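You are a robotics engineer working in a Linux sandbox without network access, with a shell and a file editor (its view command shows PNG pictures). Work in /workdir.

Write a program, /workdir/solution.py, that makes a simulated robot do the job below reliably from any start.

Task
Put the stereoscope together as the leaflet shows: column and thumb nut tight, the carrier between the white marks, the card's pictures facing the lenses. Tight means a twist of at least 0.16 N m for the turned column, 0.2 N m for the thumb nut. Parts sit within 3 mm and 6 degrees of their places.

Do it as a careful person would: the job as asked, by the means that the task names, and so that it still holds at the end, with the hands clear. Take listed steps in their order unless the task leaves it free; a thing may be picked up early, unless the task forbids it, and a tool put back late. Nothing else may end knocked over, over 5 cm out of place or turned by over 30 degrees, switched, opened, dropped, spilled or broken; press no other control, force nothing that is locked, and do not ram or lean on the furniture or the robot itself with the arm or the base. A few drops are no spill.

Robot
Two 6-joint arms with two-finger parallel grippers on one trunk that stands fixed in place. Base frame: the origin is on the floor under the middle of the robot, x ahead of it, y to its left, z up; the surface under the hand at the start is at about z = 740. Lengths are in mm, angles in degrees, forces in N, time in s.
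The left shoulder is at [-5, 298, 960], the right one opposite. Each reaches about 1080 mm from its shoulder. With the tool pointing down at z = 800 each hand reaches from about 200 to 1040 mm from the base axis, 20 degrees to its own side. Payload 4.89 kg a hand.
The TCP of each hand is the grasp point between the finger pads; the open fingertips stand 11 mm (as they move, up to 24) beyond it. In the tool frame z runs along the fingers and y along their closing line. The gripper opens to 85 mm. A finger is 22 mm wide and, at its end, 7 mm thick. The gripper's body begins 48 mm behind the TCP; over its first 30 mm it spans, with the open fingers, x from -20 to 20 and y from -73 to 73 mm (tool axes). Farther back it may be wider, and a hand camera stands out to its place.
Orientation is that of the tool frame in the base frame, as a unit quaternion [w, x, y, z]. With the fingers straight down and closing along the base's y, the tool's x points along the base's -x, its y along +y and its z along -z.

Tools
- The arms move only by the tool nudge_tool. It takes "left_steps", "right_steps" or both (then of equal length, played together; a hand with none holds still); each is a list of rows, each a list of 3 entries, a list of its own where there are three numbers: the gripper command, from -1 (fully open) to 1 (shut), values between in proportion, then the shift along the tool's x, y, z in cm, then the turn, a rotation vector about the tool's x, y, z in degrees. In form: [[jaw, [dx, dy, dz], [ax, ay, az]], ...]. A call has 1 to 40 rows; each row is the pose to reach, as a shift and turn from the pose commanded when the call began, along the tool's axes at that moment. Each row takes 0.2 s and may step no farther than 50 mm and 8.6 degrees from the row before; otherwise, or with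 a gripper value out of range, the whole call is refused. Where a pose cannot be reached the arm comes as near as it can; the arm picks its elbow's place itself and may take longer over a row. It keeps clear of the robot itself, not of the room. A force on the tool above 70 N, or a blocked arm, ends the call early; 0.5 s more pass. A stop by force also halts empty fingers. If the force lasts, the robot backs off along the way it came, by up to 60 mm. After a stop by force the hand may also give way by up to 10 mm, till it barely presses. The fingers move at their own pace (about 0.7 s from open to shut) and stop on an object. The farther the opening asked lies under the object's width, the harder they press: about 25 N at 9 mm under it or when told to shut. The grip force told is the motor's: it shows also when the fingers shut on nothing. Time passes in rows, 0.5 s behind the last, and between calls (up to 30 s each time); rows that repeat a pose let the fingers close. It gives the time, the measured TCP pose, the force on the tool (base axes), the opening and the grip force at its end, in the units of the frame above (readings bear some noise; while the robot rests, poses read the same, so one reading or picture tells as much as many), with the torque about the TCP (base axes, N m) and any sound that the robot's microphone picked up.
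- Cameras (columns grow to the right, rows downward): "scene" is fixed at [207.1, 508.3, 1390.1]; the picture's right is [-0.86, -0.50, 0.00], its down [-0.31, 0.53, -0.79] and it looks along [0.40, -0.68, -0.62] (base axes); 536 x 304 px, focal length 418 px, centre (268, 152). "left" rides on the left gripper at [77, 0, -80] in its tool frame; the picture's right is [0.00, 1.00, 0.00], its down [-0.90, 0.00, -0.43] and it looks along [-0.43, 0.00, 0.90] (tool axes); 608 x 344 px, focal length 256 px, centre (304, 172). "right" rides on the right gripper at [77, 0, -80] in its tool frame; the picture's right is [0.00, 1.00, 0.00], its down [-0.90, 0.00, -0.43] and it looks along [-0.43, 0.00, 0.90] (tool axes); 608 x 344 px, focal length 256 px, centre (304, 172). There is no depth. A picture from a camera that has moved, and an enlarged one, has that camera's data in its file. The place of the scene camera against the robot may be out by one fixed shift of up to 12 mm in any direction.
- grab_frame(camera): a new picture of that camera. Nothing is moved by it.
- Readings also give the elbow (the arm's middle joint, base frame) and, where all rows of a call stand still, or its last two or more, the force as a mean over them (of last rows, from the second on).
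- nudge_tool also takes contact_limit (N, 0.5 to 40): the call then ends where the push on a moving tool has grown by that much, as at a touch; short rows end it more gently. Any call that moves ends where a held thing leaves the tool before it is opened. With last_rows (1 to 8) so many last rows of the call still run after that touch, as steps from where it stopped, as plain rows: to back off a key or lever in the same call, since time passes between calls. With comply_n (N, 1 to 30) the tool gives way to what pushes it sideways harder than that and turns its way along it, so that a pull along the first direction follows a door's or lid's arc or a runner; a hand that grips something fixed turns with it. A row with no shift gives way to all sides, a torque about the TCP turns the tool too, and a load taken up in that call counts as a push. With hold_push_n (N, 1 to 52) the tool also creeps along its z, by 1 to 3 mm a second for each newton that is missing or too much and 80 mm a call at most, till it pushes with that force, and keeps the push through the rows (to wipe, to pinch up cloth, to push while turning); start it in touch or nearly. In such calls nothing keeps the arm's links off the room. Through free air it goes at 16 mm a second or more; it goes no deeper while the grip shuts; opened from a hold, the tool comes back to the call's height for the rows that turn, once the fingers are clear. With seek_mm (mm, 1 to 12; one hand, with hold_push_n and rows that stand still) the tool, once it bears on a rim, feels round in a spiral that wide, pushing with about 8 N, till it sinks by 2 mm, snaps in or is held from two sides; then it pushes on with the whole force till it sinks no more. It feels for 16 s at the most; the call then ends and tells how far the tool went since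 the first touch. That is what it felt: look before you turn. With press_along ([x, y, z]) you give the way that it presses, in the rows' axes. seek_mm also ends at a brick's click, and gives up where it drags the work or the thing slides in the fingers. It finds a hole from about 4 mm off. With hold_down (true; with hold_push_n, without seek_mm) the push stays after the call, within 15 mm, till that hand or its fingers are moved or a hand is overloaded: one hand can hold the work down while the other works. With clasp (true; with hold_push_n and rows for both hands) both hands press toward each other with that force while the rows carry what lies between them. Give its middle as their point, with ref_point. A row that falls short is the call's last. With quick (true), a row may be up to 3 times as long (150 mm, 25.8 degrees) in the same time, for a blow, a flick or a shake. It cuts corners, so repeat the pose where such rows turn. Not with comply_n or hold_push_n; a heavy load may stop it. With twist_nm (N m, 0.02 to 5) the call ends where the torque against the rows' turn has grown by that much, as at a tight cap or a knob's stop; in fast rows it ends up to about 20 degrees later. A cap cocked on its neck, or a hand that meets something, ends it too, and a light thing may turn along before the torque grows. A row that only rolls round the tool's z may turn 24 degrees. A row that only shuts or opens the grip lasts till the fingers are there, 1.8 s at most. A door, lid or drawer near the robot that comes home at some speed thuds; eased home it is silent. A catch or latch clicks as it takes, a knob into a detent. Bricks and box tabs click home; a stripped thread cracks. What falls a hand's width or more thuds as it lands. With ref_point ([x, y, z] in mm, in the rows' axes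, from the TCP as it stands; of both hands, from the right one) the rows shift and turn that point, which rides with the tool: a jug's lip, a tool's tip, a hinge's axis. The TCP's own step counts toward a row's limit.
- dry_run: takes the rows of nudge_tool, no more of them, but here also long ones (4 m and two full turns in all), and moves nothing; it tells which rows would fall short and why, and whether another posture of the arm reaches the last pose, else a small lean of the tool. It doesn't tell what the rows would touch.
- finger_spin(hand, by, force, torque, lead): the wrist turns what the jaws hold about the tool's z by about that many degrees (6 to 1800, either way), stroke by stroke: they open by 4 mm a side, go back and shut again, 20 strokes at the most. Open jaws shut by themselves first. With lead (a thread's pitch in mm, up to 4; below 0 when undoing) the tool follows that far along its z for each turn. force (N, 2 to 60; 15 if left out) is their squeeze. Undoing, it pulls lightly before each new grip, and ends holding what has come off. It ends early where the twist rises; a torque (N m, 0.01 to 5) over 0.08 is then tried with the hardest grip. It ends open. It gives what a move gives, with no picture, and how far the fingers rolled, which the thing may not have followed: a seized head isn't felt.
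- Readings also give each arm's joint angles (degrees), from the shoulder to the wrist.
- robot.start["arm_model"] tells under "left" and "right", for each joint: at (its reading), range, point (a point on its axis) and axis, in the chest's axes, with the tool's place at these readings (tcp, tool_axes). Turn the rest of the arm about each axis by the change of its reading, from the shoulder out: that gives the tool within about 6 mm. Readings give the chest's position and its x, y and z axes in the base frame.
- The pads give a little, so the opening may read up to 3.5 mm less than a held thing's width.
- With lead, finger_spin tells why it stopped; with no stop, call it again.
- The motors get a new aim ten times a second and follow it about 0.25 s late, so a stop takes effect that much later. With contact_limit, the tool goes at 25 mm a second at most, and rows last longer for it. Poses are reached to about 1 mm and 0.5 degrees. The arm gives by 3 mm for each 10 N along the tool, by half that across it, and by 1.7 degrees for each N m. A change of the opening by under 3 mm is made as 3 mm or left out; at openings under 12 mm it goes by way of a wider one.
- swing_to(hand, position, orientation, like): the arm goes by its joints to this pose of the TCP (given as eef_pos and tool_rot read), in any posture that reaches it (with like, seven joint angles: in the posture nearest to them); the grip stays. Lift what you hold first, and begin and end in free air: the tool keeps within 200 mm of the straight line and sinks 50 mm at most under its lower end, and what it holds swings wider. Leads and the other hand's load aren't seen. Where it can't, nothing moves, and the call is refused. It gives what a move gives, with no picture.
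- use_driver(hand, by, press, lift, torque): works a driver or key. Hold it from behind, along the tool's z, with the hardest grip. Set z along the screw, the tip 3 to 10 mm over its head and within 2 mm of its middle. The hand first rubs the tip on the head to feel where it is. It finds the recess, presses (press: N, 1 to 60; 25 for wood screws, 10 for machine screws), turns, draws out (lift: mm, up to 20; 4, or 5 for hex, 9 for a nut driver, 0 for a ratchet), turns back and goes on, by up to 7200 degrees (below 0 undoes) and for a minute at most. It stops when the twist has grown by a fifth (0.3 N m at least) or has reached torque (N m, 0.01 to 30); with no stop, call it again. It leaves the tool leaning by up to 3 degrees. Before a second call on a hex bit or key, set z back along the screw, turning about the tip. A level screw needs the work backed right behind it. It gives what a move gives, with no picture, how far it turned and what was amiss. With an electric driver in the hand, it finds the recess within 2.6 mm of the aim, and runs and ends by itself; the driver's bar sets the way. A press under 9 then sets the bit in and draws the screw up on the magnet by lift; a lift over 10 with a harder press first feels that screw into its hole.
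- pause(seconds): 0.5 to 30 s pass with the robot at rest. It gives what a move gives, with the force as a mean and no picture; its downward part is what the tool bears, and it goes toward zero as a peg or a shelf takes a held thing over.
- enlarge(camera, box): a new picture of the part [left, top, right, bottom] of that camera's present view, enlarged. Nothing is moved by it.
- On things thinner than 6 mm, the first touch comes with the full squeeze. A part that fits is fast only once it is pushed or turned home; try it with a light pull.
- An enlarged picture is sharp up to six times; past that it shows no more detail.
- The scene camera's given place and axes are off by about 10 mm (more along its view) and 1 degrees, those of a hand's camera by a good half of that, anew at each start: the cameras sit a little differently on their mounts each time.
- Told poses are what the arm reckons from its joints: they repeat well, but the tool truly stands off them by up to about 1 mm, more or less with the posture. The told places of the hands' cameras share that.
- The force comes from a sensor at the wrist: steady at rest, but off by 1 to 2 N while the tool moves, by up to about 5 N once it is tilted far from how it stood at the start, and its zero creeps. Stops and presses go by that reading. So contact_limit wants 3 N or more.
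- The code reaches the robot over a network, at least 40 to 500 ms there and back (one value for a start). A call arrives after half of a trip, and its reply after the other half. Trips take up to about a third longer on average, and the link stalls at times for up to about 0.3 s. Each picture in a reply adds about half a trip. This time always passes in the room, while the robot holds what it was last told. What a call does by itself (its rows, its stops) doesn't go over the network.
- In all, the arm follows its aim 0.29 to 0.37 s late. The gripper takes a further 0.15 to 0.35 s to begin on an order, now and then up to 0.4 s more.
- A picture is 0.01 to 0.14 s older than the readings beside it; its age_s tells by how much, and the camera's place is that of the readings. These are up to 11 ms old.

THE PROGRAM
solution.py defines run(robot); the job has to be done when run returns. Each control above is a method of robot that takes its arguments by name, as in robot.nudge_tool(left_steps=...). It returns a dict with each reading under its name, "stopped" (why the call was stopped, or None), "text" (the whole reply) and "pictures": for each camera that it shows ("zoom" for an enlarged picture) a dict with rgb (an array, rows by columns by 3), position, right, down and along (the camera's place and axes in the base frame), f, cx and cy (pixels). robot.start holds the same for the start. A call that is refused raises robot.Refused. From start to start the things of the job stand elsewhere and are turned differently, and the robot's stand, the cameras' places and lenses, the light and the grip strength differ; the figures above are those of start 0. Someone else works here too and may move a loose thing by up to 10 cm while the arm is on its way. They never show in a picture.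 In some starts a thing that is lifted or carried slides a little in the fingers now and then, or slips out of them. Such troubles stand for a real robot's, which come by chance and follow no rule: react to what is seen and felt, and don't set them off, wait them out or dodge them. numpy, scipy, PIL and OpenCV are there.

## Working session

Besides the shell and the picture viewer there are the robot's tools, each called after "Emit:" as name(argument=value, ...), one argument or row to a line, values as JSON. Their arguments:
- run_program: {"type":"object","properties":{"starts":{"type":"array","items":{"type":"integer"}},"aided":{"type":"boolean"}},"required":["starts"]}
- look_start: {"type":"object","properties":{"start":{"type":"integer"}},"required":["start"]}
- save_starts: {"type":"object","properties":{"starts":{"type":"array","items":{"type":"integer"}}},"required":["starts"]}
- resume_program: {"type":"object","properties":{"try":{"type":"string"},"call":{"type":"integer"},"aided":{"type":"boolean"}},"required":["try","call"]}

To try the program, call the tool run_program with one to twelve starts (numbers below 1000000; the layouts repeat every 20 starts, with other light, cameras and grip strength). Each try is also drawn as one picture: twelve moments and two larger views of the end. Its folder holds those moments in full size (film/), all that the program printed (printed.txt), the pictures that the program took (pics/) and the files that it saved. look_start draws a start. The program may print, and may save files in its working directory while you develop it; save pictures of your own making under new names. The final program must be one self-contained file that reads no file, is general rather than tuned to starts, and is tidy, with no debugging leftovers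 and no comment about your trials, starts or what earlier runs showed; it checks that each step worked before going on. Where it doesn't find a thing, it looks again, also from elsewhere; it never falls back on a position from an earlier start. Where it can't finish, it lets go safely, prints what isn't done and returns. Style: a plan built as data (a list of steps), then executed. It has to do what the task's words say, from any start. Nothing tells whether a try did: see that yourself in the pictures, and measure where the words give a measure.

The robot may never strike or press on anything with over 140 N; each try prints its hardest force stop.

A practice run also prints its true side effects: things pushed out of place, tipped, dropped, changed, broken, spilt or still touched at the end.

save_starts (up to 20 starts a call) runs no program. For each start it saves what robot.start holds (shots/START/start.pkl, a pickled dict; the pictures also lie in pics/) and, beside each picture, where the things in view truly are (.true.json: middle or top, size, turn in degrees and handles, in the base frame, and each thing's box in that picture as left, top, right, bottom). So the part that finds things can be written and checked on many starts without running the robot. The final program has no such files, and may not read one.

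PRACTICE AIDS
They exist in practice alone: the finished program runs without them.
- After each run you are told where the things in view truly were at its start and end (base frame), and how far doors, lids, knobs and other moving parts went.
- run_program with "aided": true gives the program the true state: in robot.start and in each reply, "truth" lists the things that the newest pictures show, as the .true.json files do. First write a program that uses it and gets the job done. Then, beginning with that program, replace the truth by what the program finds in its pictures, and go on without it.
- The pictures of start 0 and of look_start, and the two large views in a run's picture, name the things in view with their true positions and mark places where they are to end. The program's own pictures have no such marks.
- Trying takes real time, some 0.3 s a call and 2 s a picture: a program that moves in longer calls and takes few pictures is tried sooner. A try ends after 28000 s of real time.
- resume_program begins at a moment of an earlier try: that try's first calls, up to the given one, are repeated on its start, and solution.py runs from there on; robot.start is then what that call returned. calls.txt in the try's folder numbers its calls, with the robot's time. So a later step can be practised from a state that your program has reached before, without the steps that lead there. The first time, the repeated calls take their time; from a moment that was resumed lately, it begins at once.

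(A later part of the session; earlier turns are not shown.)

View /workdir/runs/002_start1/pics/000_scene.png

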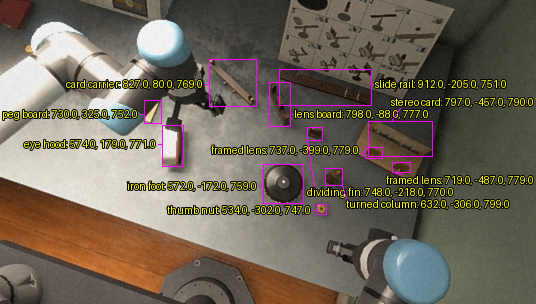

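```bash
cd /workdir; mkdir -p dev; cat > dev/ov.py <<'E'
import pickle, json, numpy as np, cv2
from PIL import Image
for g in range(5):
    rows=[]
    for s in range(g*4,g*4+4):
        d=pickle.load(open(f'shots/{s}/start.pkl','rb'))
        ims=[]
        for c in ('scene','right','left'):
            im=d['pictures'][c]['rgb']
            o=np.zeros((344,608,3),np.uint8); o[:im.shape[0],:im.shape[1]]=im[:344,:608]
            cv2.putText(o,f'{s} {c}',(5,20),0,0.6,(255,255,0),2)
            ims.append(o)
        rows.append(np.hstack(ims))
    Image.fromarray(np.vstack(rows)).save(f'dev/ov{g}.png')
for s in range(20):
    d=pickle.load(open(f'shots/{s}/start.pkl','rb'))
    T={}
    for c in ('scene','right','left'):
        for t in json.load(open(f'shots/{s}/pics/000_{c}.true.json'))['things']:
            T[(t['name'],tuple(t['centre']))]=t
    print('---',s,d['left_eef_pos'],d['right_eef_pos'],d['chest position'],d['pictures']['scene']['position'],[ (d['pictures'][c]['f'],d['pictures'][c]['rgb'].shape) for c in d['pictures']])
    for k in sorted(T): t=T[k]; print('  ',t['name'],t['centre'],t['size'],t['yaw'],t['tilt'],t['foot_top_z'], {a:b for a,b in t.items() if a not in ('name','centre','size','yaw','tilt','foot_top_z','box')} or '')
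E
python3 dev/ov.py
```

```text
--- 0 [560.4, -1.9, 1089.0] [510.6, -373.1, 1087.6] [-0.0, 0.0, 960.1] [ 207.1  508.3 1390.1] [(417.6, (304, 536, 3)), (255.5, (344, 608, 3)), (255.5, (344, 608, 3))]
   card carrier [732.0, -47.0, 769.0] [38.0, 192.0, 58.0] 130.0 0 [740.0, 798.0] 
   dividing fin [509.0, 150.0, 770.0] [38.0, 18.0, 60.0] 17.0 0 [740.0, 800.0] 
   eye hood [465.0, 4.0, 771.0] [47.0, 122.0, 62.0] -102.0 0 [740.0, 802.0] 
   framed lens [629.0, -441.0, 779.0] [6.0, 34.0, 66.0] -4.0 0 [746.0, 812.0] 
   framed lens [634.0, -351.0, 779.0] [6.0, 34.0, 66.0] -4.0 0 [746.0, 812.0] 
   iron foot [546.0, -131.0, 759.0] [120.0, 120.0, 38.0] -17.0 0 [740.0, 778.0] 
   lens board [716.0, 164.0, 777.0] [21.0, 120.0, 74.0] -14.0 0 [740.0, 814.0] 
   slide rail [773.0, -330.0, 751.0] [300.0, 32.0, 22.0] 94.0 0 [740.0, 762.0] 
   slotted holder [667.0, -398.0, 748.0] [196.0, 104.0, 16.0] -94.0 0 [740.0, 756.0] 
   stereo card [702.0, -400.0, 790.0] [2.0, 178.0, 89.0] -4.0 0 [746.0, 835.0] 
   thumb nut [561.0, -418.0, 747.0] [27.0, 27.0, 14.0] -113.0 0 [740.0, 754.0] 
   turned column [522.0, -286.0, 756.0] [37.0, 37.0, 118.0] -145.0 92 [736.0, 777.0] 
--- 1 [642.2, 76.7, 1015.0] [427.6, -362.3, 1063.9] [0.0, -0.0, 960.1] [ 409.2 -188.6 1789. ] [(351.9, (304, 536, 3)), (255.5, (344, 608, 3)), (255.5, (344, 608, 3))]
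   card carrier [827.0, 80.0, 769.0] [38.0, 192.0, 58.0] -27.0 0 [740.0, 798.0] 
   corroded wheel [805.0, 325.0, 764.0] [60.0, 60.0, 25.0] -90.0 0 [752.0, 777.0] 
   dividing fin [748.0, -218.0, 770.0] [38.0, 18.0, 60.0] 87.0 0 [740.0, 800.0] 
   eye hood [574.0, 179.0, 771.0] [47.0, 122.0, 62.0] 109.0 0 [740.0, 802.0] 
   framed lens [719.0, -487.0, 779.0] [6.0, 34.0, 66.0] -11.0 0 [746.0, 812.0] 
   framed lens [737.0, -399.0, 779.0] [6.0, 34.0, 66.0] -11.0 0 [746.0, 812.0] 
   iron foot [572.0, -172.0, 759.0] [120.0, 120.0, 38.0] -26.0 0 [740.0, 778.0] 
   lens board [798.0, -88.0, 777.0] [21.0, 120.0, 74.0] -51.0 0 [740.0, 814.0] 
   new wheel [655.0, 325.0, 764.0] [60.0, 60.0, 25.0] -90.0 0 [752.0, 777.0] 
   peg board [730.0, 325.0, 752.0] [90.0, 210.0, 24.0] -90.0 0 [740.0, 764.0] 
   slide rail [912.0, -205.0, 751.0] [300.0, 32.0, 22.0] -90.0 0 [740.0, 762.0] 
   stereo card [797.0, -457.0, 790.0] [2.0, 178.0, 89.0] -11.0 0 [746.0, 835.0] 
   thumb nut [534.0, -302.0, 747.0] [27.0, 27.0, 14.0] -98.0 0 [740.0, 754.0] 
   turned column [632.0, -306.0, 799.0] [37.0, 37.0, 118.0] -74.0 0 [740.0, 858.0] 
--- 2 [559.7, 26.3, 1039.9] [456.9, -324.9, 1043.7] [-0.1, 0.1, 960.1] [ 379.4 -217.5 1713.7] [(314.8, (304, 536, 3)), (255.5, (344, 608, 3)), (255.5, (344, 608, 3))]
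   card carrier [844.0, 79.0, 769.0] [38.0, 192.0, 58.0] 1.0 0 [740.0, 798.0] 
   dividing fin [782.0, 11.0, 770.0] [38.0, 18.0, 60.0] 74.0 0 [740.0, 800.0] 
   eye hood [580.0, -178.0, 771.0] [47.0, 122.0, 62.0] -88.0 0 [740.0, 802.0] 
   framed lens [751.0, -371.0, 779.0] [6.0, 34.0, 66.0] 12.0 0 [746.0, 812.0] 
   framed lens [770.0, -459.0, 779.0] [6.0, 34.0, 66.0] 12.0 0 [746.0, 812.0] 
   iron foot [747.0, -136.0, 759.0] [120.0, 120.0, 38.0] 157.0 0 [740.0, 778.0] 
   lens board [632.0, 65.0, 777.0] [21.0, 120.0, 74.0] -97.0 0 [740.0, 814.0] 
   new wheel [655.0, 325.0, 764.0] [60.0, 60.0, 25.0] -90.0 0 [752.0, 777.0] 
   slide rail [903.0, -69.0, 751.0] [300.0, 32.0, 22.0] -92.0 0 [740.0, 762.0] 
   stereo card [829.0, -401.0, 790.0] [2.0, 178.0, 89.0] 12.0 0 [746.0, 835.0] 
   thumb nut [679.0, -419.0, 747.0] [27.0, 27.0, 14.0] -104.0 0 [740.0, 754.0] 
   turned column [610.0, -271.0, 799.0] [37.0, 37.0, 118.0] -122.0 0 [740.0, 858.0] 
--- 3 [646.4, 27.3, 995.2] [413.0, -379.1, 1036.4] [-0.0, 0.1, 960.1] [ 151.4  216.3 1632. ] [(396.8, (304, 536, 3)), (255.5, (344, 608, 3)), (255.5, (344, 608, 3))]
   card carrier [735.0, 98.0, 769.0] [38.0, 192.0, 58.0] -5.0 0 [740.0, 798.0] 
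   corroded wheel [705.0, 325.0, 764.0] [60.0, 60.0, 25.0] -90.0 0 [752.0, 777.0] 
   dividing fin [629.0, 55.0, 770.0] [38.0, 18.0, 60.0] 24.0 0 [740.0, 800.0] 
   eye hood [405.0, 22.0, 771.0] [47.0, 122.0, 62.0] 138.0 0 [740.0, 802.0] 
   framed lens [643.0, -431.0, 779.0] [6.0, 34.0, 66.0] -5.0 0 [746.0, 812.0] 
   framed lens [650.0, -341.0, 779.0] [6.0, 34.0, 66.0] -5.0 0 [746.0, 812.0] 
   iron foot [620.0, -138.0, 759.0] [120.0, 120.0, 38.0] -173.0 0 [740.0, 778.0] 
   leaflet [946.0, -177.0, 873.0] [420.0, 193.0, 265.0] -91.0 0 [740.0, 1005.0] 
   lens board [601.0, -28.0, 777.0] [21.0, 120.0, 74.0] 91.0 0 [740.0, 814.0] 
   new wheel [555.0, 325.0, 764.0] [60.0, 60.0, 25.0] -90.0 0 [752.0, 777.0] 
   peg board [630.0, 325.0, 752.0] [90.0, 210.0, 24.0] -90.0 0 [740.0, 764.0] 
   slide rail [805.0, -185.0, 751.0] [300.0, 32.0, 22.0] -94.0 0 [740.0, 762.0] 
   slotted holder [681.0, -389.0, 748.0] [196.0, 104.0, 16.0] -95.0 0 [740.0, 756.0] 
   stereo card [716.0, -392.0, 790.0] [2.0, 178.0, 89.0] -5.0 0 [746.0, 835.0] 
   thumb nut [619.0, -238.0, 747.0] [27.0, 27.0, 14.0] 64.0 0 [740.0, 754.0] 
   turned column [485.0, -239.0, 799.0] [37.0, 37.0, 118.0] -104.0 0 [740.0, 858.0] 
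--- 4 [560.5, 26.9, 1038.5] [493.4, -405.1, 1085.6] [-0.1, -0.1, 960.0] [ 449.4   48.1 1740.9] [(295.4, (304, 536, 3)), (255.5, (344, 608, 3)), (255.5, (344, 608, 3))]
   card carrier [770.0, 99.0, 769.0] [38.0, 192.0, 58.0] 0.0 0 [740.0, 798.0] 
   corroded wheel [755.0, 275.0, 764.0] [60.0, 60.0, 25.0] -90.0 0 [752.0, 777.0] 
   dividing fin [764.0, -116.0, 770.0] [38.0, 18.0, 60.0] 8.0 0 [740.0, 800.0] 
   eye hood [552.0, -28.0, 771.0] [47.0, 122.0, 62.0] -58.0 0 [740.0, 802.0] 
   framed lens [690.0, -509.0, 779.0] [6.0, 34.0, 66.0] -4.0 0 [746.0, 812.0] 
   framed lens [697.0, -420.0, 779.0] [6.0, 34.0, 66.0] -4.0 0 [746.0, 812.0] 
   iron foot [608.0, -160.0, 759.0] [120.0, 120.0, 38.0] 177.0 0 [740.0, 778.0] 
   lens board [670.0, 114.0, 777.0] [21.0, 120.0, 74.0] 129.0 0 [740.0, 814.0] 
   new wheel [605.0, 275.0, 764.0] [60.0, 60.0, 25.0] -90.0 0 [752.0, 777.0] 
   peg board [680.0, 275.0, 752.0] [90.0, 210.0, 24.0] -90.0 0 [740.0, 764.0] 
   slide rail [853.0, -179.0, 751.0] [300.0, 32.0, 22.0] -93.0 0 [740.0, 762.0] 
   slotted holder [728.0, -467.0, 748.0] [196.0, 104.0, 16.0] -94.0 0 [740.0, 756.0] 
   stereo card [763.0, -470.0, 790.0] [2.0, 178.0, 89.0] -4.0 0 [746.0, 835.0] 
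   thumb nut [594.0, -304.0, 747.0] [27.0, 27.0, 14.0] -115.0 0 [740.0, 754.0] 
   turned column [478.0, -252.0, 799.0] [37.0, 37.0, 118.0] -58.0 0 [740.0, 858.0] 
--- 5 [472.6, -39.1, 996.5] [420.3, -596.8, 1055.6] [0.2, -0.1, 959.9] [ 189.7  850.6 1532.1] [(417.6, (304, 536, 3)), (255.5, (344, 608, 3)), (255.5, (344, 608, 3))]
   card carrier [759.0, 49.0, 769.0] [38.0, 192.0, 58.0] 139.0 0 [740.0, 798.0] 
   corroded wheel [705.0, 225.0, 764.0] [60.0, 60.0, 25.0] -90.0 0 [752.0, 777.0] 
   dividing fin [391.0, -452.0, 770.0] [38.0, 18.0, 60.0] 143.0 0 [740.0, 800.0] 
   eye hood [604.0, 31.0, 771.0] [47.0, 122.0, 62.0] -157.0 0 [740.0, 802.0] 
   framed lens [656.0, -587.0, 779.0] [6.0, 34.0, 66.0] -7.0 0 [746.0, 812.0] 
   framed lens [668.0, -497.0, 779.0] [6.0, 34.0, 66.0] -7.0 0 [746.0, 812.0] 
   iron foot [697.0, -358.0, 759.0] [120.0, 120.0, 38.0] 96.0 0 [740.0, 778.0] 
   lens board [723.0, -188.0, 777.0] [21.0, 120.0, 74.0] -99.0 0 [740.0, 814.0] 
   new wheel [555.0, 225.0, 764.0] [60.0, 60.0, 25.0] -90.0 0 [752.0, 777.0] 
   peg board [630.0, 225.0, 752.0] [90.0, 210.0, 24.0] -90.0 0 [740.0, 764.0] 
   slide rail [408.0, -213.0, 751.0] [300.0, 32.0, 22.0] 93.0 0 [740.0, 762.0] 
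   slotted holder [697.0, -547.0, 748.0] [196.0, 104.0, 16.0] -97.0 0 [740.0, 756.0] 
   stereo card [732.0, -551.0, 790.0] [2.0, 178.0, 89.0] -7.0 0 [746.0, 835.0] 
   thumb nut [511.0, -399.0, 747.0] [27.0, 27.0, 14.0] -115.0 0 [740.0, 754.0] 
   turned column [515.0, -322.0, 799.0] [37.0, 37.0, 118.0] -55.0 0 [740.0, 858.0] 
--- 6 [560.3, -15.3, 1080.0] [511.7, -451.7, 1030.3] [0.0, 0.2, 960.0] [ 338.8 -102.2 1730.8] [(317.4, (304, 536, 3)), (255.5, (344, 608, 3)), (255.5, (344, 608, 3))]
   card carrier [869.0, 38.0, 769.0] [38.0, 192.0, 58.0] 5.0 0 [740.0, 798.0] 
   dividing fin [807.0, -11.0, 770.0] [38.0, 18.0, 60.0] 67.0 0 [740.0, 800.0] 
   eye hood [589.0, -85.0, 771.0] [47.0, 122.0, 62.0] -68.0 0 [740.0, 802.0] 
   framed lens [774.0, -469.0, 779.0] [6.0, 34.0, 66.0] 4.0 0 [746.0, 812.0] 
   framed lens [780.0, -559.0, 779.0] [6.0, 34.0, 66.0] 4.0 0 [746.0, 812.0] 
   iron foot [748.0, -240.0, 759.0] [120.0, 120.0, 38.0] -156.0 0 [740.0, 778.0] 
   lens board [959.0, 13.0, 777.0] [21.0, 120.0, 74.0] -171.0 0 [740.0, 814.0] 
   new wheel [655.0, 275.0, 764.0] [60.0, 60.0, 25.0] -90.0 0 [752.0, 777.0] 
   slide rail [880.0, -245.0, 751.0] [300.0, 32.0, 22.0] -90.0 0 [740.0, 762.0] 
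   slotted holder [812.0, -512.0, 748.0] [196.0, 104.0, 16.0] -86.0 0 [740.0, 756.0] 
   stereo card [847.0, -510.0, 790.0] [2.0, 178.0, 89.0] 4.0 0 [746.0, 835.0] 
   thumb nut [566.0, -444.0, 747.0] [27.0, 27.0, 14.0] -96.0 0 [740.0, 754.0] 
   turned column [681.0, -367.0, 799.0] [37.0, 37.0, 118.0] -70.0 0 [740.0, 858.0] 
--- 7 [554.0, 82.4, 1046.2] [410.1, -382.3, 1081.1] [-0.2, 0.0, 959.8] [  68.9  772.1 1514.3] [(417.6, (304, 536, 3)), (255.5, (344, 608, 3)), (255.5, (344, 608, 3))]
   card carrier [719.0, -18.0, 769.0] [38.0, 192.0, 58.0] 59.0 0 [740.0, 798.0] 
   corroded wheel [705.0, 325.0, 764.0] [60.0, 60.0, 25.0] -90.0 0 [752.0, 777.0] 
   dividing fin [531.0, 155.0, 770.0] [38.0, 18.0, 60.0] -4.0 0 [740.0, 800.0] 
   eye hood [519.0, 59.0, 771.0] [47.0, 122.0, 62.0] -134.0 0 [740.0, 802.0] 
   framed lens [652.0, -486.0, 779.0] [6.0, 34.0, 66.0] -3.0 0 [746.0, 812.0] 
   framed lens [657.0, -396.0, 779.0] [6.0, 34.0, 66.0] -3.0 0 [746.0, 812.0] 
   iron foot [467.0, -174.0, 759.0] [120.0, 120.0, 38.0] 63.0 0 [740.0, 778.0] 
   lens board [355.0, -73.0, 777.0] [21.0, 120.0, 74.0] 3.0 0 [740.0, 814.0] 
   new wheel [555.0, 325.0, 764.0] [60.0, 60.0, 25.0] -90.0 0 [752.0, 777.0] 
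   peg board [630.0, 325.0, 752.0] [90.0, 210.0, 24.0] -90.0 0 [740.0, 764.0] 
   slide rail [801.0, -373.0, 751.0] [300.0, 32.0, 22.0] 92.0 0 [740.0, 762.0] 
   slotted holder [690.0, -443.0, 748.0] [196.0, 104.0, 16.0] -93.0 0 [740.0, 756.0] 
   stereo card [725.0, -445.0, 790.0] [2.0, 178.0, 89.0] -3.0 0 [746.0, 835.0] 
   thumb nut [569.0, -406.0, 747.0] [27.0, 27.0, 14.0] -92.0 0 [740.0, 754.0] 
   turned column [613.0, -291.0, 756.0] [37.0, 37.0, 118.0] -1.0 92 [736.0, 777.0] 
--- 8 [646.5, 17.3, 995.9] [434.0, -354.1, 1053.4] [-0.1, 0.1, 959.9] [ 486.7 -378.4 1716.6] [(361.5, (304, 536, 3)), (255.5, (344, 608, 3)), (255.5, (344, 608, 3))]
   card carrier [781.0, 99.0, 769.0] [38.0, 192.0, 58.0] -21.0 0 [740.0, 798.0] 
   corroded wheel [805.0, 325.0, 764.0] [60.0, 60.0, 25.0] -90.0 0 [752.0, 777.0] 
   dividing fin [784.0, -70.0, 770.0] [38.0, 18.0, 60.0] -95.0 0 [740.0, 800.0] 
   eye hood [605.0, 52.0, 771.0] [47.0, 122.0, 62.0] 105.0 0 [740.0, 802.0] 
   framed lens [711.0, -457.0, 779.0] [6.0, 34.0, 66.0] -20.0 0 [746.0, 812.0] 
   framed lens [741.0, -373.0, 779.0] [6.0, 34.0, 66.0] -20.0 0 [746.0, 812.0] 
   iron foot [787.0, -195.0, 759.0] [120.0, 120.0, 38.0] 48.0 0 [740.0, 778.0] 
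   lens board [623.0, -123.0, 777.0] [21.0, 120.0, 74.0] -67.0 0 [740.0, 814.0] 
   new wheel [655.0, 325.0, 764.0] [60.0, 60.0, 25.0] -90.0 0 [752.0, 777.0] 
   peg board [730.0, 325.0, 752.0] [90.0, 210.0, 24.0] -90.0 0 [740.0, 764.0] 
   slide rail [918.0, -179.0, 751.0] [300.0, 32.0, 22.0] -92.0 0 [740.0, 762.0] 
   stereo card [792.0, -439.0, 790.0] [2.0, 178.0, 89.0] -20.0 0 [746.0, 835.0] 
   thumb nut [571.0, -397.0, 747.0] [27.0, 27.0, 14.0] -72.0 0 [740.0, 754.0] 
   turned column [619.0, -314.0, 799.0] [37.0, 37.0, 118.0] -122.0 0 [740.0, 858.0] 
--- 9 [560.6, 14.0, 1036.5] [581.1, -402.3, 1040.9] [-0.1, 0.0, 960.0] [ 453.4  869.5 1520.5] [(417.6, (304, 536, 3)), (255.5, (344, 608, 3)), (255.5, (344, 608, 3))]
   card carrier [786.0, 97.0, 769.0] [38.0, 192.0, 58.0] -8.0 0 [740.0, 798.0] 
   dividing fin [549.0, -6.0, 770.0] [38.0, 18.0, 60.0] 90.0 0 [740.0, 800.0] 
   eye hood [653.0, 37.0, 771.0] [47.0, 122.0, 62.0] 22.0 0 [740.0, 802.0] 
   framed lens [718.0, -311.0, 779.0] [6.0, 34.0, 66.0] 3.0 0 [746.0, 812.0] 
   framed lens [723.0, -401.0, 779.0] [6.0, 34.0, 66.0] 3.0 0 [746.0, 812.0] 
   iron foot [579.0, -132.0, 759.0] [120.0, 120.0, 38.0] -37.0 0 [740.0, 778.0] 
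   lens board [584.0, 164.0, 777.0] [21.0, 120.0, 74.0] 81.0 0 [740.0, 814.0] 
   new wheel [655.0, 325.0, 764.0] [60.0, 60.0, 25.0] -90.0 0 [752.0, 777.0] 
   slide rail [905.0, -118.0, 751.0] [300.0, 32.0, 22.0] -85.0 0 [740.0, 762.0] 
   slotted holder [756.0, -354.0, 748.0] [196.0, 104.0, 16.0] -87.0 0 [740.0, 756.0] 
   stereo card [791.0, -352.0, 790.0] [2.0, 178.0, 89.0] 3.0 0 [746.0, 835.0] 
   thumb nut [650.0, -397.0, 747.0] [27.0, 27.0, 14.0] 108.0 0 [740.0, 754.0] 
   turned column [657.0, -270.0, 799.0] [37.0, 37.0, 118.0] -62.0 0 [740.0, 858.0] 
--- 10 [554.7, 79.4, 1076.8] [403.8, -389.2, 986.3] [0.1, -0.0, 960.0] [  46.5  599.3 2216.9] [(417.6, (304, 536, 3)), (255.5, (344, 608, 3)), (255.5, (344, 608, 3))]
   card carrier [778.0, 55.0, 769.0] [38.0, 192.0, 58.0] -1.0 0 [740.0, 798.0] 
   dividing fin [609.0, -131.0, 770.0] [38.0, 18.0, 60.0] 166.0 0 [740.0, 800.0] 
   eye hood [533.0, 117.0, 771.0] [47.0, 122.0, 62.0] 32.0 0 [740.0, 802.0] 
   framed lens [731.0, -384.0, 779.0] [6.0, 34.0, 66.0] 2.0 0 [746.0, 812.0] 
   framed lens [735.0, -474.0, 779.0] [6.0, 34.0, 66.0] 2.0 0 [746.0, 812.0] 
   iron foot [738.0, -246.0, 759.0] [120.0, 120.0, 38.0] -177.0 0 [740.0, 778.0] 
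   lens board [659.0, -22.0, 777.0] [21.0, 120.0, 74.0] -84.0 0 [740.0, 814.0] 
   new wheel [655.0, 325.0, 764.0] [60.0, 60.0, 25.0] -90.0 0 [752.0, 777.0] 
   peg board [730.0, 325.0, 752.0] [90.0, 210.0, 24.0] -90.0 0 [740.0, 764.0] 
   slide rail [891.0, -138.0, 751.0] [300.0, 32.0, 22.0] 90.0 0 [740.0, 762.0] 
   slotted holder [768.0, -427.0, 748.0] [196.0, 104.0, 16.0] -88.0 0 [740.0, 756.0] 
   stereo card [803.0, -426.0, 790.0] [2.0, 178.0, 89.0] 2.0 0 [746.0, 835.0] 
   thumb nut [519.0, -308.0, 747.0] [27.0, 27.0, 14.0] -112.0 0 [740.0, 754.0] 
   turned column [585.0, -260.0, 799.0] [37.0, 37.0, 118.0] -75.0 0 [740.0, 858.0] 
--- 11 [553.9, 83.7, 1002.5] [387.3, -405.3, 993.1] [-0.1, 0.1, 960.0] [ 104.3  842.4 1523.8] [(417.6, (304, 536, 3)), (255.5, (344, 608, 3)), (255.5, (344, 608, 3))]
   card carrier [858.0, 116.0, 769.0] [38.0, 192.0, 58.0] 6.0 0 [740.0, 798.0] 
   corroded wheel [805.0, 325.0, 764.0] [60.0, 60.0, 25.0] -90.0 0 [752.0, 777.0] 
   dividing fin [571.0, -102.0, 770.0] [38.0, 18.0, 60.0] -88.0 0 [740.0, 800.0] 
   eye hood [497.0, -4.0, 771.0] [47.0, 122.0, 62.0] 44.0 0 [740.0, 802.0] 
   framed lens [725.0, -374.0, 779.0] [6.0, 34.0, 66.0] 7.0 0 [746.0, 812.0] 
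   framed lens [736.0, -463.0, 779.0] [6.0, 34.0, 66.0] 7.0 0 [746.0, 812.0] 
   iron foot [740.0, -193.0, 759.0] [120.0, 120.0, 38.0] 5.0 0 [740.0, 778.0] 
   lens board [759.0, 31.0, 777.0] [21.0, 120.0, 74.0] 31.0 0 [740.0, 814.0] 
   new wheel [655.0, 325.0, 764.0] [60.0, 60.0, 25.0] -90.0 0 [752.0, 777.0] 
   peg board [730.0, 325.0, 752.0] [90.0, 210.0, 24.0] -90.0 0 [740.0, 764.0] 
   slide rail [877.0, -184.0, 751.0] [300.0, 32.0, 22.0] -90.0 0 [740.0, 762.0] 
   stereo card [800.0, -410.0, 790.0] [2.0, 178.0, 89.0] 7.0 0 [746.0, 835.0] 
   thumb nut [510.0, -345.0, 747.0] [27.0, 27.0, 14.0] -54.0 0 [740.0, 754.0] 
   turned column [604.0, -297.0, 799.0] [37.0, 37.0, 118.0] -93.0 0 [740.0, 858.0] 
--- 12 [556.7, -69.7, 1059.6] [383.9, -409.0, 1006.4] [-0.2, 0.1, 960.0] [ 211.5 -505.4 2101.1] [(417.6, (304, 536, 3)), (255.5, (344, 608, 3)), (255.5, (344, 608, 3))]
   card carrier [758.0, 80.0, 769.0] [38.0, 192.0, 58.0] 149.0 0 [740.0, 798.0] 
   dividing fin [519.0, 72.0, 770.0] [38.0, 18.0, 60.0] -153.0 0 [740.0, 800.0] 
   eye hood [684.0, -193.0, 771.0] [47.0, 122.0, 62.0] 27.0 0 [740.0, 802.0] 
   framed lens [684.0, -468.0, 779.0] [6.0, 34.0, 66.0] 10.0 0 [746.0, 812.0] 
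   framed lens [700.0, -557.0, 779.0] [6.0, 34.0, 66.0] 10.0 0 [746.0, 812.0] 
   iron foot [478.0, -221.0, 759.0] [120.0, 120.0, 38.0] 145.0 0 [740.0, 778.0] 
   lens board [611.0, -66.0, 777.0] [21.0, 120.0, 74.0] -94.0 0 [740.0, 814.0] 
   slide rail [799.0, -226.0, 751.0] [300.0, 32.0, 22.0] -89.0 0 [740.0, 762.0] 
   slotted holder [726.0, -506.0, 748.0] [196.0, 104.0, 16.0] -80.0 0 [740.0, 756.0] 
   stereo card [761.0, -501.0, 790.0] [2.0, 178.0, 89.0] 10.0 0 [746.0, 835.0] 
   thumb nut [555.0, -468.0, 747.0] [27.0, 27.0, 14.0] -115.0 0 [740.0, 754.0] 
   turned column [658.0, -346.0, 756.0] [37.0, 37.0, 118.0] -19.0 92 [736.0, 777.0] 
--- 13 [558.5, 48.3, 1053.7] [532.2, -405.5, 1085.4] [-0.0, -0.0, 960.0] [ 107.1  722.  1527.9] [(417.6, (304, 536, 3)), (255.5, (344, 608, 3)), (255.5, (344, 608, 3))]
   card carrier [744.0, 38.0, 769.0] [38.0, 192.0, 58.0] 108.0 0 [740.0, 798.0] 
   dividing fin [778.0, -82.0, 770.0] [38.0, 18.0, 60.0] 24.0 0 [740.0, 800.0] 
   eye hood [523.0, 9.0, 771.0] [47.0, 122.0, 62.0] -147.0 0 [740.0, 802.0] 
   framed lens [736.0, -477.0, 779.0] [6.0, 34.0, 66.0] -6.0 0 [746.0, 812.0] 
   framed lens [746.0, -388.0, 779.0] [6.0, 34.0, 66.0] -6.0 0 [746.0, 812.0] 
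   iron foot [616.0, -187.0, 759.0] [120.0, 120.0, 38.0] -32.0 0 [740.0, 778.0] 
   lens board [668.0, 162.0, 777.0] [21.0, 120.0, 74.0] -73.0 0 [740.0, 814.0] 
   new wheel [655.0, 325.0, 764.0] [60.0, 60.0, 25.0] -90.0 0 [752.0, 777.0] 
   peg board [730.0, 325.0, 752.0] [90.0, 210.0, 24.0] -90.0 0 [740.0, 764.0] 
   slide rail [879.0, -254.0, 751.0] [300.0, 32.0, 22.0] -93.0 0 [740.0, 762.0] 
   slotted holder [776.0, -437.0, 748.0] [196.0, 104.0, 16.0] -96.0 0 [740.0, 756.0] 
   stereo card [811.0, -441.0, 790.0] [2.0, 178.0, 89.0] -6.0 0 [746.0, 835.0] 
   thumb nut [609.0, -413.0, 747.0] [27.0, 27.0, 14.0] -115.0 0 [740.0, 754.0] 
   turned column [603.0, -309.0, 799.0] [37.0, 37.0, 118.0] -90.0 0 [740.0, 858.0] 
--- 14 [642.9, 71.9, 1014.7] [394.7, -398.1, 1034.2] [-0.1, 0.1, 960.0] [ 232.2  543.9 1345.8] [(417.6, (304, 536, 3)), (255.5, (344, 608, 3)), (255.5, (344, 608, 3))]
   card carrier [715.0, 51.0, 769.0] [38.0, 192.0, 58.0] -7.0 0 [740.0, 798.0] 
   corroded wheel [705.0, 325.0, 764.0] [60.0, 60.0, 25.0] -90.0 0 [752.0, 777.0] 
   dividing fin [565.0, -24.0, 770.0] [38.0, 18.0, 60.0] -120.0 0 [740.0, 800.0] 
   eye hood [547.0, 94.0, 771.0] [47.0, 122.0, 62.0] -173.0 0 [740.0, 802.0] 
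   framed lens [607.0, -425.0, 779.0] [6.0, 34.0, 66.0] -17.0 0 [746.0, 812.0] 
   framed lens [634.0, -339.0, 779.0] [6.0, 34.0, 66.0] -17.0 0 [746.0, 812.0] 
   iron foot [583.0, -163.0, 759.0] [120.0, 120.0, 38.0] -106.0 0 [740.0, 778.0] 
   leaflet [930.0, -168.0, 873.0] [420.0, 193.0, 265.0] -87.0 0 [740.0, 1005.0] 
   lens board [810.0, 144.0, 777.0] [21.0, 120.0, 74.0] -142.0 0 [740.0, 814.0] 
   new wheel [555.0, 325.0, 764.0] [60.0, 60.0, 25.0] -90.0 0 [752.0, 777.0] 
   peg board [630.0, 325.0, 752.0] [90.0, 210.0, 24.0] -90.0 0 [740.0, 764.0] 
   slide rail [772.0, -257.0, 751.0] [300.0, 32.0, 22.0] 88.0 0 [740.0, 762.0] 
   slotted holder [654.0, -392.0, 748.0] [196.0, 104.0, 16.0] -107.0 0 [740.0, 756.0] 
   stereo card [688.0, -403.0, 790.0] [2.0, 178.0, 89.0] -17.0 0 [746.0, 835.0] 
   thumb nut [528.0, -369.0, 747.0] [27.0, 27.0, 14.0] 35.0 0 [740.0, 754.0] 
   turned column [462.0, -187.0, 799.0] [37.0, 37.0, 118.0] -60.0 0 [740.0, 858.0] 
--- 15 [559.4, 39.4, 1084.6] [409.6, -382.8, 1083.5] [-0.0, 0.0, 960.0] [ 290.9  767.7 1544.7] [(417.6, (304, 536, 3)), (255.5, (344, 608, 3)), (255.5, (344, 608, 3))]
   card carrier [832.0, 94.0, 769.0] [38.0, 192.0, 58.0] -2.0 0 [740.0, 798.0] 
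   dividing fin [772.0, -41.0, 770.0] [38.0, 18.0, 60.0] -41.0 0 [740.0, 800.0] 
   eye hood [652.0, 49.0, 771.0] [47.0, 122.0, 62.0] -35.0 0 [740.0, 802.0] 
   framed lens [781.0, -419.0, 779.0] [6.0, 34.0, 66.0] 3.0 0 [746.0, 812.0] 
   framed lens [786.0, -509.0, 779.0] [6.0, 34.0, 66.0] 3.0 0 [746.0, 812.0] 
   iron foot [761.0, -244.0, 759.0] [120.0, 120.0, 38.0] -111.0 0 [740.0, 778.0] 
   lens board [549.0, -53.0, 777.0] [21.0, 120.0, 74.0] -87.0 0 [740.0, 814.0] 
   new wheel [655.0, 325.0, 764.0] [60.0, 60.0, 25.0] -90.0 0 [752.0, 777.0] 
   slide rail [895.0, -194.0, 751.0] [300.0, 32.0, 22.0] -88.0 0 [740.0, 762.0] 
   stereo card [854.0, -460.0, 790.0] [2.0, 178.0, 89.0] 3.0 0 [746.0, 835.0] 
   thumb nut [662.0, -387.0, 747.0] [27.0, 27.0, 14.0] -78.0 0 [740.0, 754.0] 
   turned column [612.0, -241.0, 799.0] [37.0, 37.0, 118.0] -120.0 0 [740.0, 858.0] 
--- 16 [558.4, 47.3, 1076.9] [388.2, -404.5, 1032.7] [-0.1, 0.2, 959.9] [ 234.8 -186.2 1725.7] [(362.2, (304, 536, 3)), (255.5, (344, 608, 3)), (255.5, (344, 608, 3))]
   card carrier [709.0, 135.0, 769.0] [38.0, 192.0, 58.0] 27.0 0 [740.0, 798.0] 
   corroded wheel [705.0, 325.0, 764.0] [60.0, 60.0, 25.0] -90.0 0 [752.0, 777.0] 
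   dividing fin [828.0, -23.0, 770.0] [38.0, 18.0, 60.0] -9.0 0 [740.0, 800.0] 
   eye hood [698.0, -234.0, 771.0] [47.0, 122.0, 62.0] -175.0 0 [740.0, 802.0] 
   framed lens [657.0, -471.0, 779.0] [6.0, 34.0, 66.0] 0.0 0 [746.0, 812.0] 
   framed lens [657.0, -381.0, 779.0] [6.0, 34.0, 66.0] 0.0 0 [746.0, 812.0] 
   iron foot [524.0, -159.0, 759.0] [120.0, 120.0, 38.0] 44.0 0 [740.0, 778.0] 
   lens board [537.0, 158.0, 777.0] [21.0, 120.0, 74.0] -145.0 0 [740.0, 814.0] 
   new wheel [555.0, 325.0, 764.0] [60.0, 60.0, 25.0] -90.0 0 [752.0, 777.0] 
   peg board [630.0, 325.0, 752.0] [90.0, 210.0, 24.0] -90.0 0 [740.0, 764.0] 
   slide rail [787.0, -256.0, 751.0] [300.0, 32.0, 22.0] -88.0 0 [740.0, 762.0] 
   slotted holder [692.0, -426.0, 748.0] [196.0, 104.0, 16.0] -90.0 0 [740.0, 756.0] 
   stereo card [727.0, -426.0, 790.0] [2.0, 178.0, 89.0] 0.0 0 [746.0, 835.0] 
   thumb nut [448.0, -376.0, 747.0] [27.0, 27.0, 14.0] -126.0 0 [740.0, 754.0] 
   turned column [540.0, -332.0, 756.0] [37.0, 37.0, 118.0] -37.0 92 [736.0, 777.0] 
--- 17 [557.7, -56.2, 1021.7] [368.8, -465.7, 1071.6] [-0.0, 0.1, 960.1] [ 291.7 -480.4 1736.7] [(417.6, (304, 536, 3)), (255.5, (344, 608, 3)), (255.5, (344, 608, 3))]
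   card carrier [730.0, 43.0, 769.0] [38.0, 192.0, 58.0] 64.0 0 [740.0, 798.0] 
   corroded wheel [755.0, 225.0, 764.0] [60.0, 60.0, 25.0] -90.0 0 [752.0, 777.0] 
   dividing fin [646.0, -117.0, 770.0] [38.0, 18.0, 60.0] 71.0 0 [740.0, 800.0] 
   eye hood [523.0, -100.0, 771.0] [47.0, 122.0, 62.0] 2.0 0 [740.0, 802.0] 
   framed lens [666.0, -509.0, 779.0] [6.0, 34.0, 66.0] 5.0 0 [746.0, 812.0] 
   framed lens [674.0, -599.0, 779.0] [6.0, 34.0, 66.0] 5.0 0 [746.0, 812.0] 
   iron foot [644.0, -289.0, 759.0] [120.0, 120.0, 38.0] -86.0 0 [740.0, 778.0] 
   lens board [495.0, -308.0, 777.0] [21.0, 120.0, 74.0] -129.0 0 [740.0, 814.0] 
   new wheel [605.0, 225.0, 764.0] [60.0, 60.0, 25.0] -90.0 0 [752.0, 777.0] 
   peg board [680.0, 225.0, 752.0] [90.0, 210.0, 24.0] -90.0 0 [740.0, 764.0] 
   slide rail [816.0, -264.0, 751.0] [300.0, 32.0, 22.0] -89.0 0 [740.0, 762.0] 
   stereo card [740.0, -548.0, 790.0] [2.0, 178.0, 89.0] 5.0 0 [746.0, 835.0] 
   thumb nut [600.0, -527.0, 747.0] [27.0, 27.0, 14.0] -124.0 0 [740.0, 754.0] 
   turned column [580.0, -405.0, 799.0] [37.0, 37.0, 118.0] -114.0 0 [740.0, 858.0] 
--- 18 [643.5, 62.2, 986.5] [446.6, -339.2, 1085.3] [0.0, 0.1, 960.0] [ 536.  -242.2 1755.9] [(378.1, (304, 536, 3)), (255.5, (344, 608, 3)), (255.5, (344, 608, 3))]
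   card carrier [819.0, 81.0, 769.0] [38.0, 192.0, 58.0] 2.0 0 [740.0, 798.0] 
   corroded wheel [805.0, 325.0, 764.0] [60.0, 60.0, 25.0] -90.0 0 [752.0, 777.0] 
   dividing fin [694.0, -21.0, 770.0] [38.0, 18.0, 60.0] 103.0 0 [740.0, 800.0] 
   eye hood [606.0, -7.0, 771.0] [47.0, 122.0, 62.0] 45.0 0 [740.0, 802.0] 
   framed lens [719.0, -392.0, 779.0] [6.0, 34.0, 66.0] 1.0 0 [746.0, 812.0] 
   framed lens [720.0, -482.0, 779.0] [6.0, 34.0, 66.0] 1.0 0 [746.0, 812.0] 
   iron foot [698.0, -171.0, 759.0] [120.0, 120.0, 38.0] -4.0 0 [740.0, 778.0] 
   lens board [596.0, 112.0, 777.0] [21.0, 120.0, 74.0] -62.0 0 [740.0, 814.0] 
   new wheel [655.0, 325.0, 764.0] [60.0, 60.0, 25.0] -90.0 0 [752.0, 777.0] 
   peg board [730.0, 325.0, 752.0] [90.0, 210.0, 24.0] -90.0 0 [740.0, 764.0] 
   slide rail [864.0, -261.0, 751.0] [300.0, 32.0, 22.0] -95.0 0 [740.0, 762.0] 
   stereo card [790.0, -436.0, 790.0] [2.0, 178.0, 89.0] 1.0 0 [746.0, 835.0] 
   thumb nut [591.0, -378.0, 747.0] [27.0, 27.0, 14.0] -62.0 0 [740.0, 754.0] 
   turned column [565.0, -194.0, 756.0] [37.0, 37.0, 118.0] -79.0 92 [736.0, 777.0] 
--- 19 [645.5, 39.1, 1010.6] [401.4, -391.3, 1083.4] [0.2, -0.0, 960.2] [ 221.3  -79.7 2161.3] [(417.6, (304, 536, 3)), (255.5, (344, 608, 3)), (255.5, (344, 608, 3))]
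   card carrier [727.0, 42.0, 769.0] [38.0, 192.0, 58.0] -48.0 0 [740.0, 798.0] 
   corroded wheel [705.0, 325.0, 764.0] [60.0, 60.0, 25.0] -90.0 0 [752.0, 777.0] 
   dividing fin [438.0, -302.0, 770.0] [38.0, 18.0, 60.0] -46.0 0 [740.0, 800.0] 
   eye hood [800.0, 211.0, 771.0] [47.0, 122.0, 62.0] -113.0 0 [740.0, 802.0] 
   framed lens [627.0, -324.0, 779.0] [6.0, 34.0, 66.0] 10.0 0 [746.0, 812.0] 
   framed lens [642.0, -412.0, 779.0] [6.0, 34.0, 66.0] 10.0 0 [746.0, 812.0] 
   iron foot [506.0, -184.0, 759.0] [120.0, 120.0, 38.0] -103.0 0 [740.0, 778.0] 
   leaflet [958.0, -186.0, 873.0] [420.0, 193.0, 265.0] -93.0 0 [740.0, 1005.0] 
   lens board [571.0, 21.0, 777.0] [21.0, 120.0, 74.0] 178.0 0 [740.0, 814.0] 
   new wheel [555.0, 325.0, 764.0] [60.0, 60.0, 25.0] -90.0 0 [752.0, 777.0] 
   peg board [630.0, 325.0, 752.0] [90.0, 210.0, 24.0] -90.0 0 [740.0, 764.0] 
   slide rail [785.0, -213.0, 751.0] [300.0, 32.0, 22.0] -85.0 0 [740.0, 762.0] 
   slotted holder [669.0, -362.0, 748.0] [196.0, 104.0, 16.0] -80.0 0 [740.0, 756.0] 
   stereo card [704.0, -356.0, 790.0] [2.0, 178.0, 89.0] 10.0 0 [746.0, 835.0] 
   thumb nut [528.0, -408.0, 747.0] [27.0, 27.0, 14.0] -125.0 0 [740.0, 754.0] 
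   turned column [532.0, -314.0, 799.0] [37.0, 37.0, 118.0] -102.0 0 [740.0, 858.0] 
```

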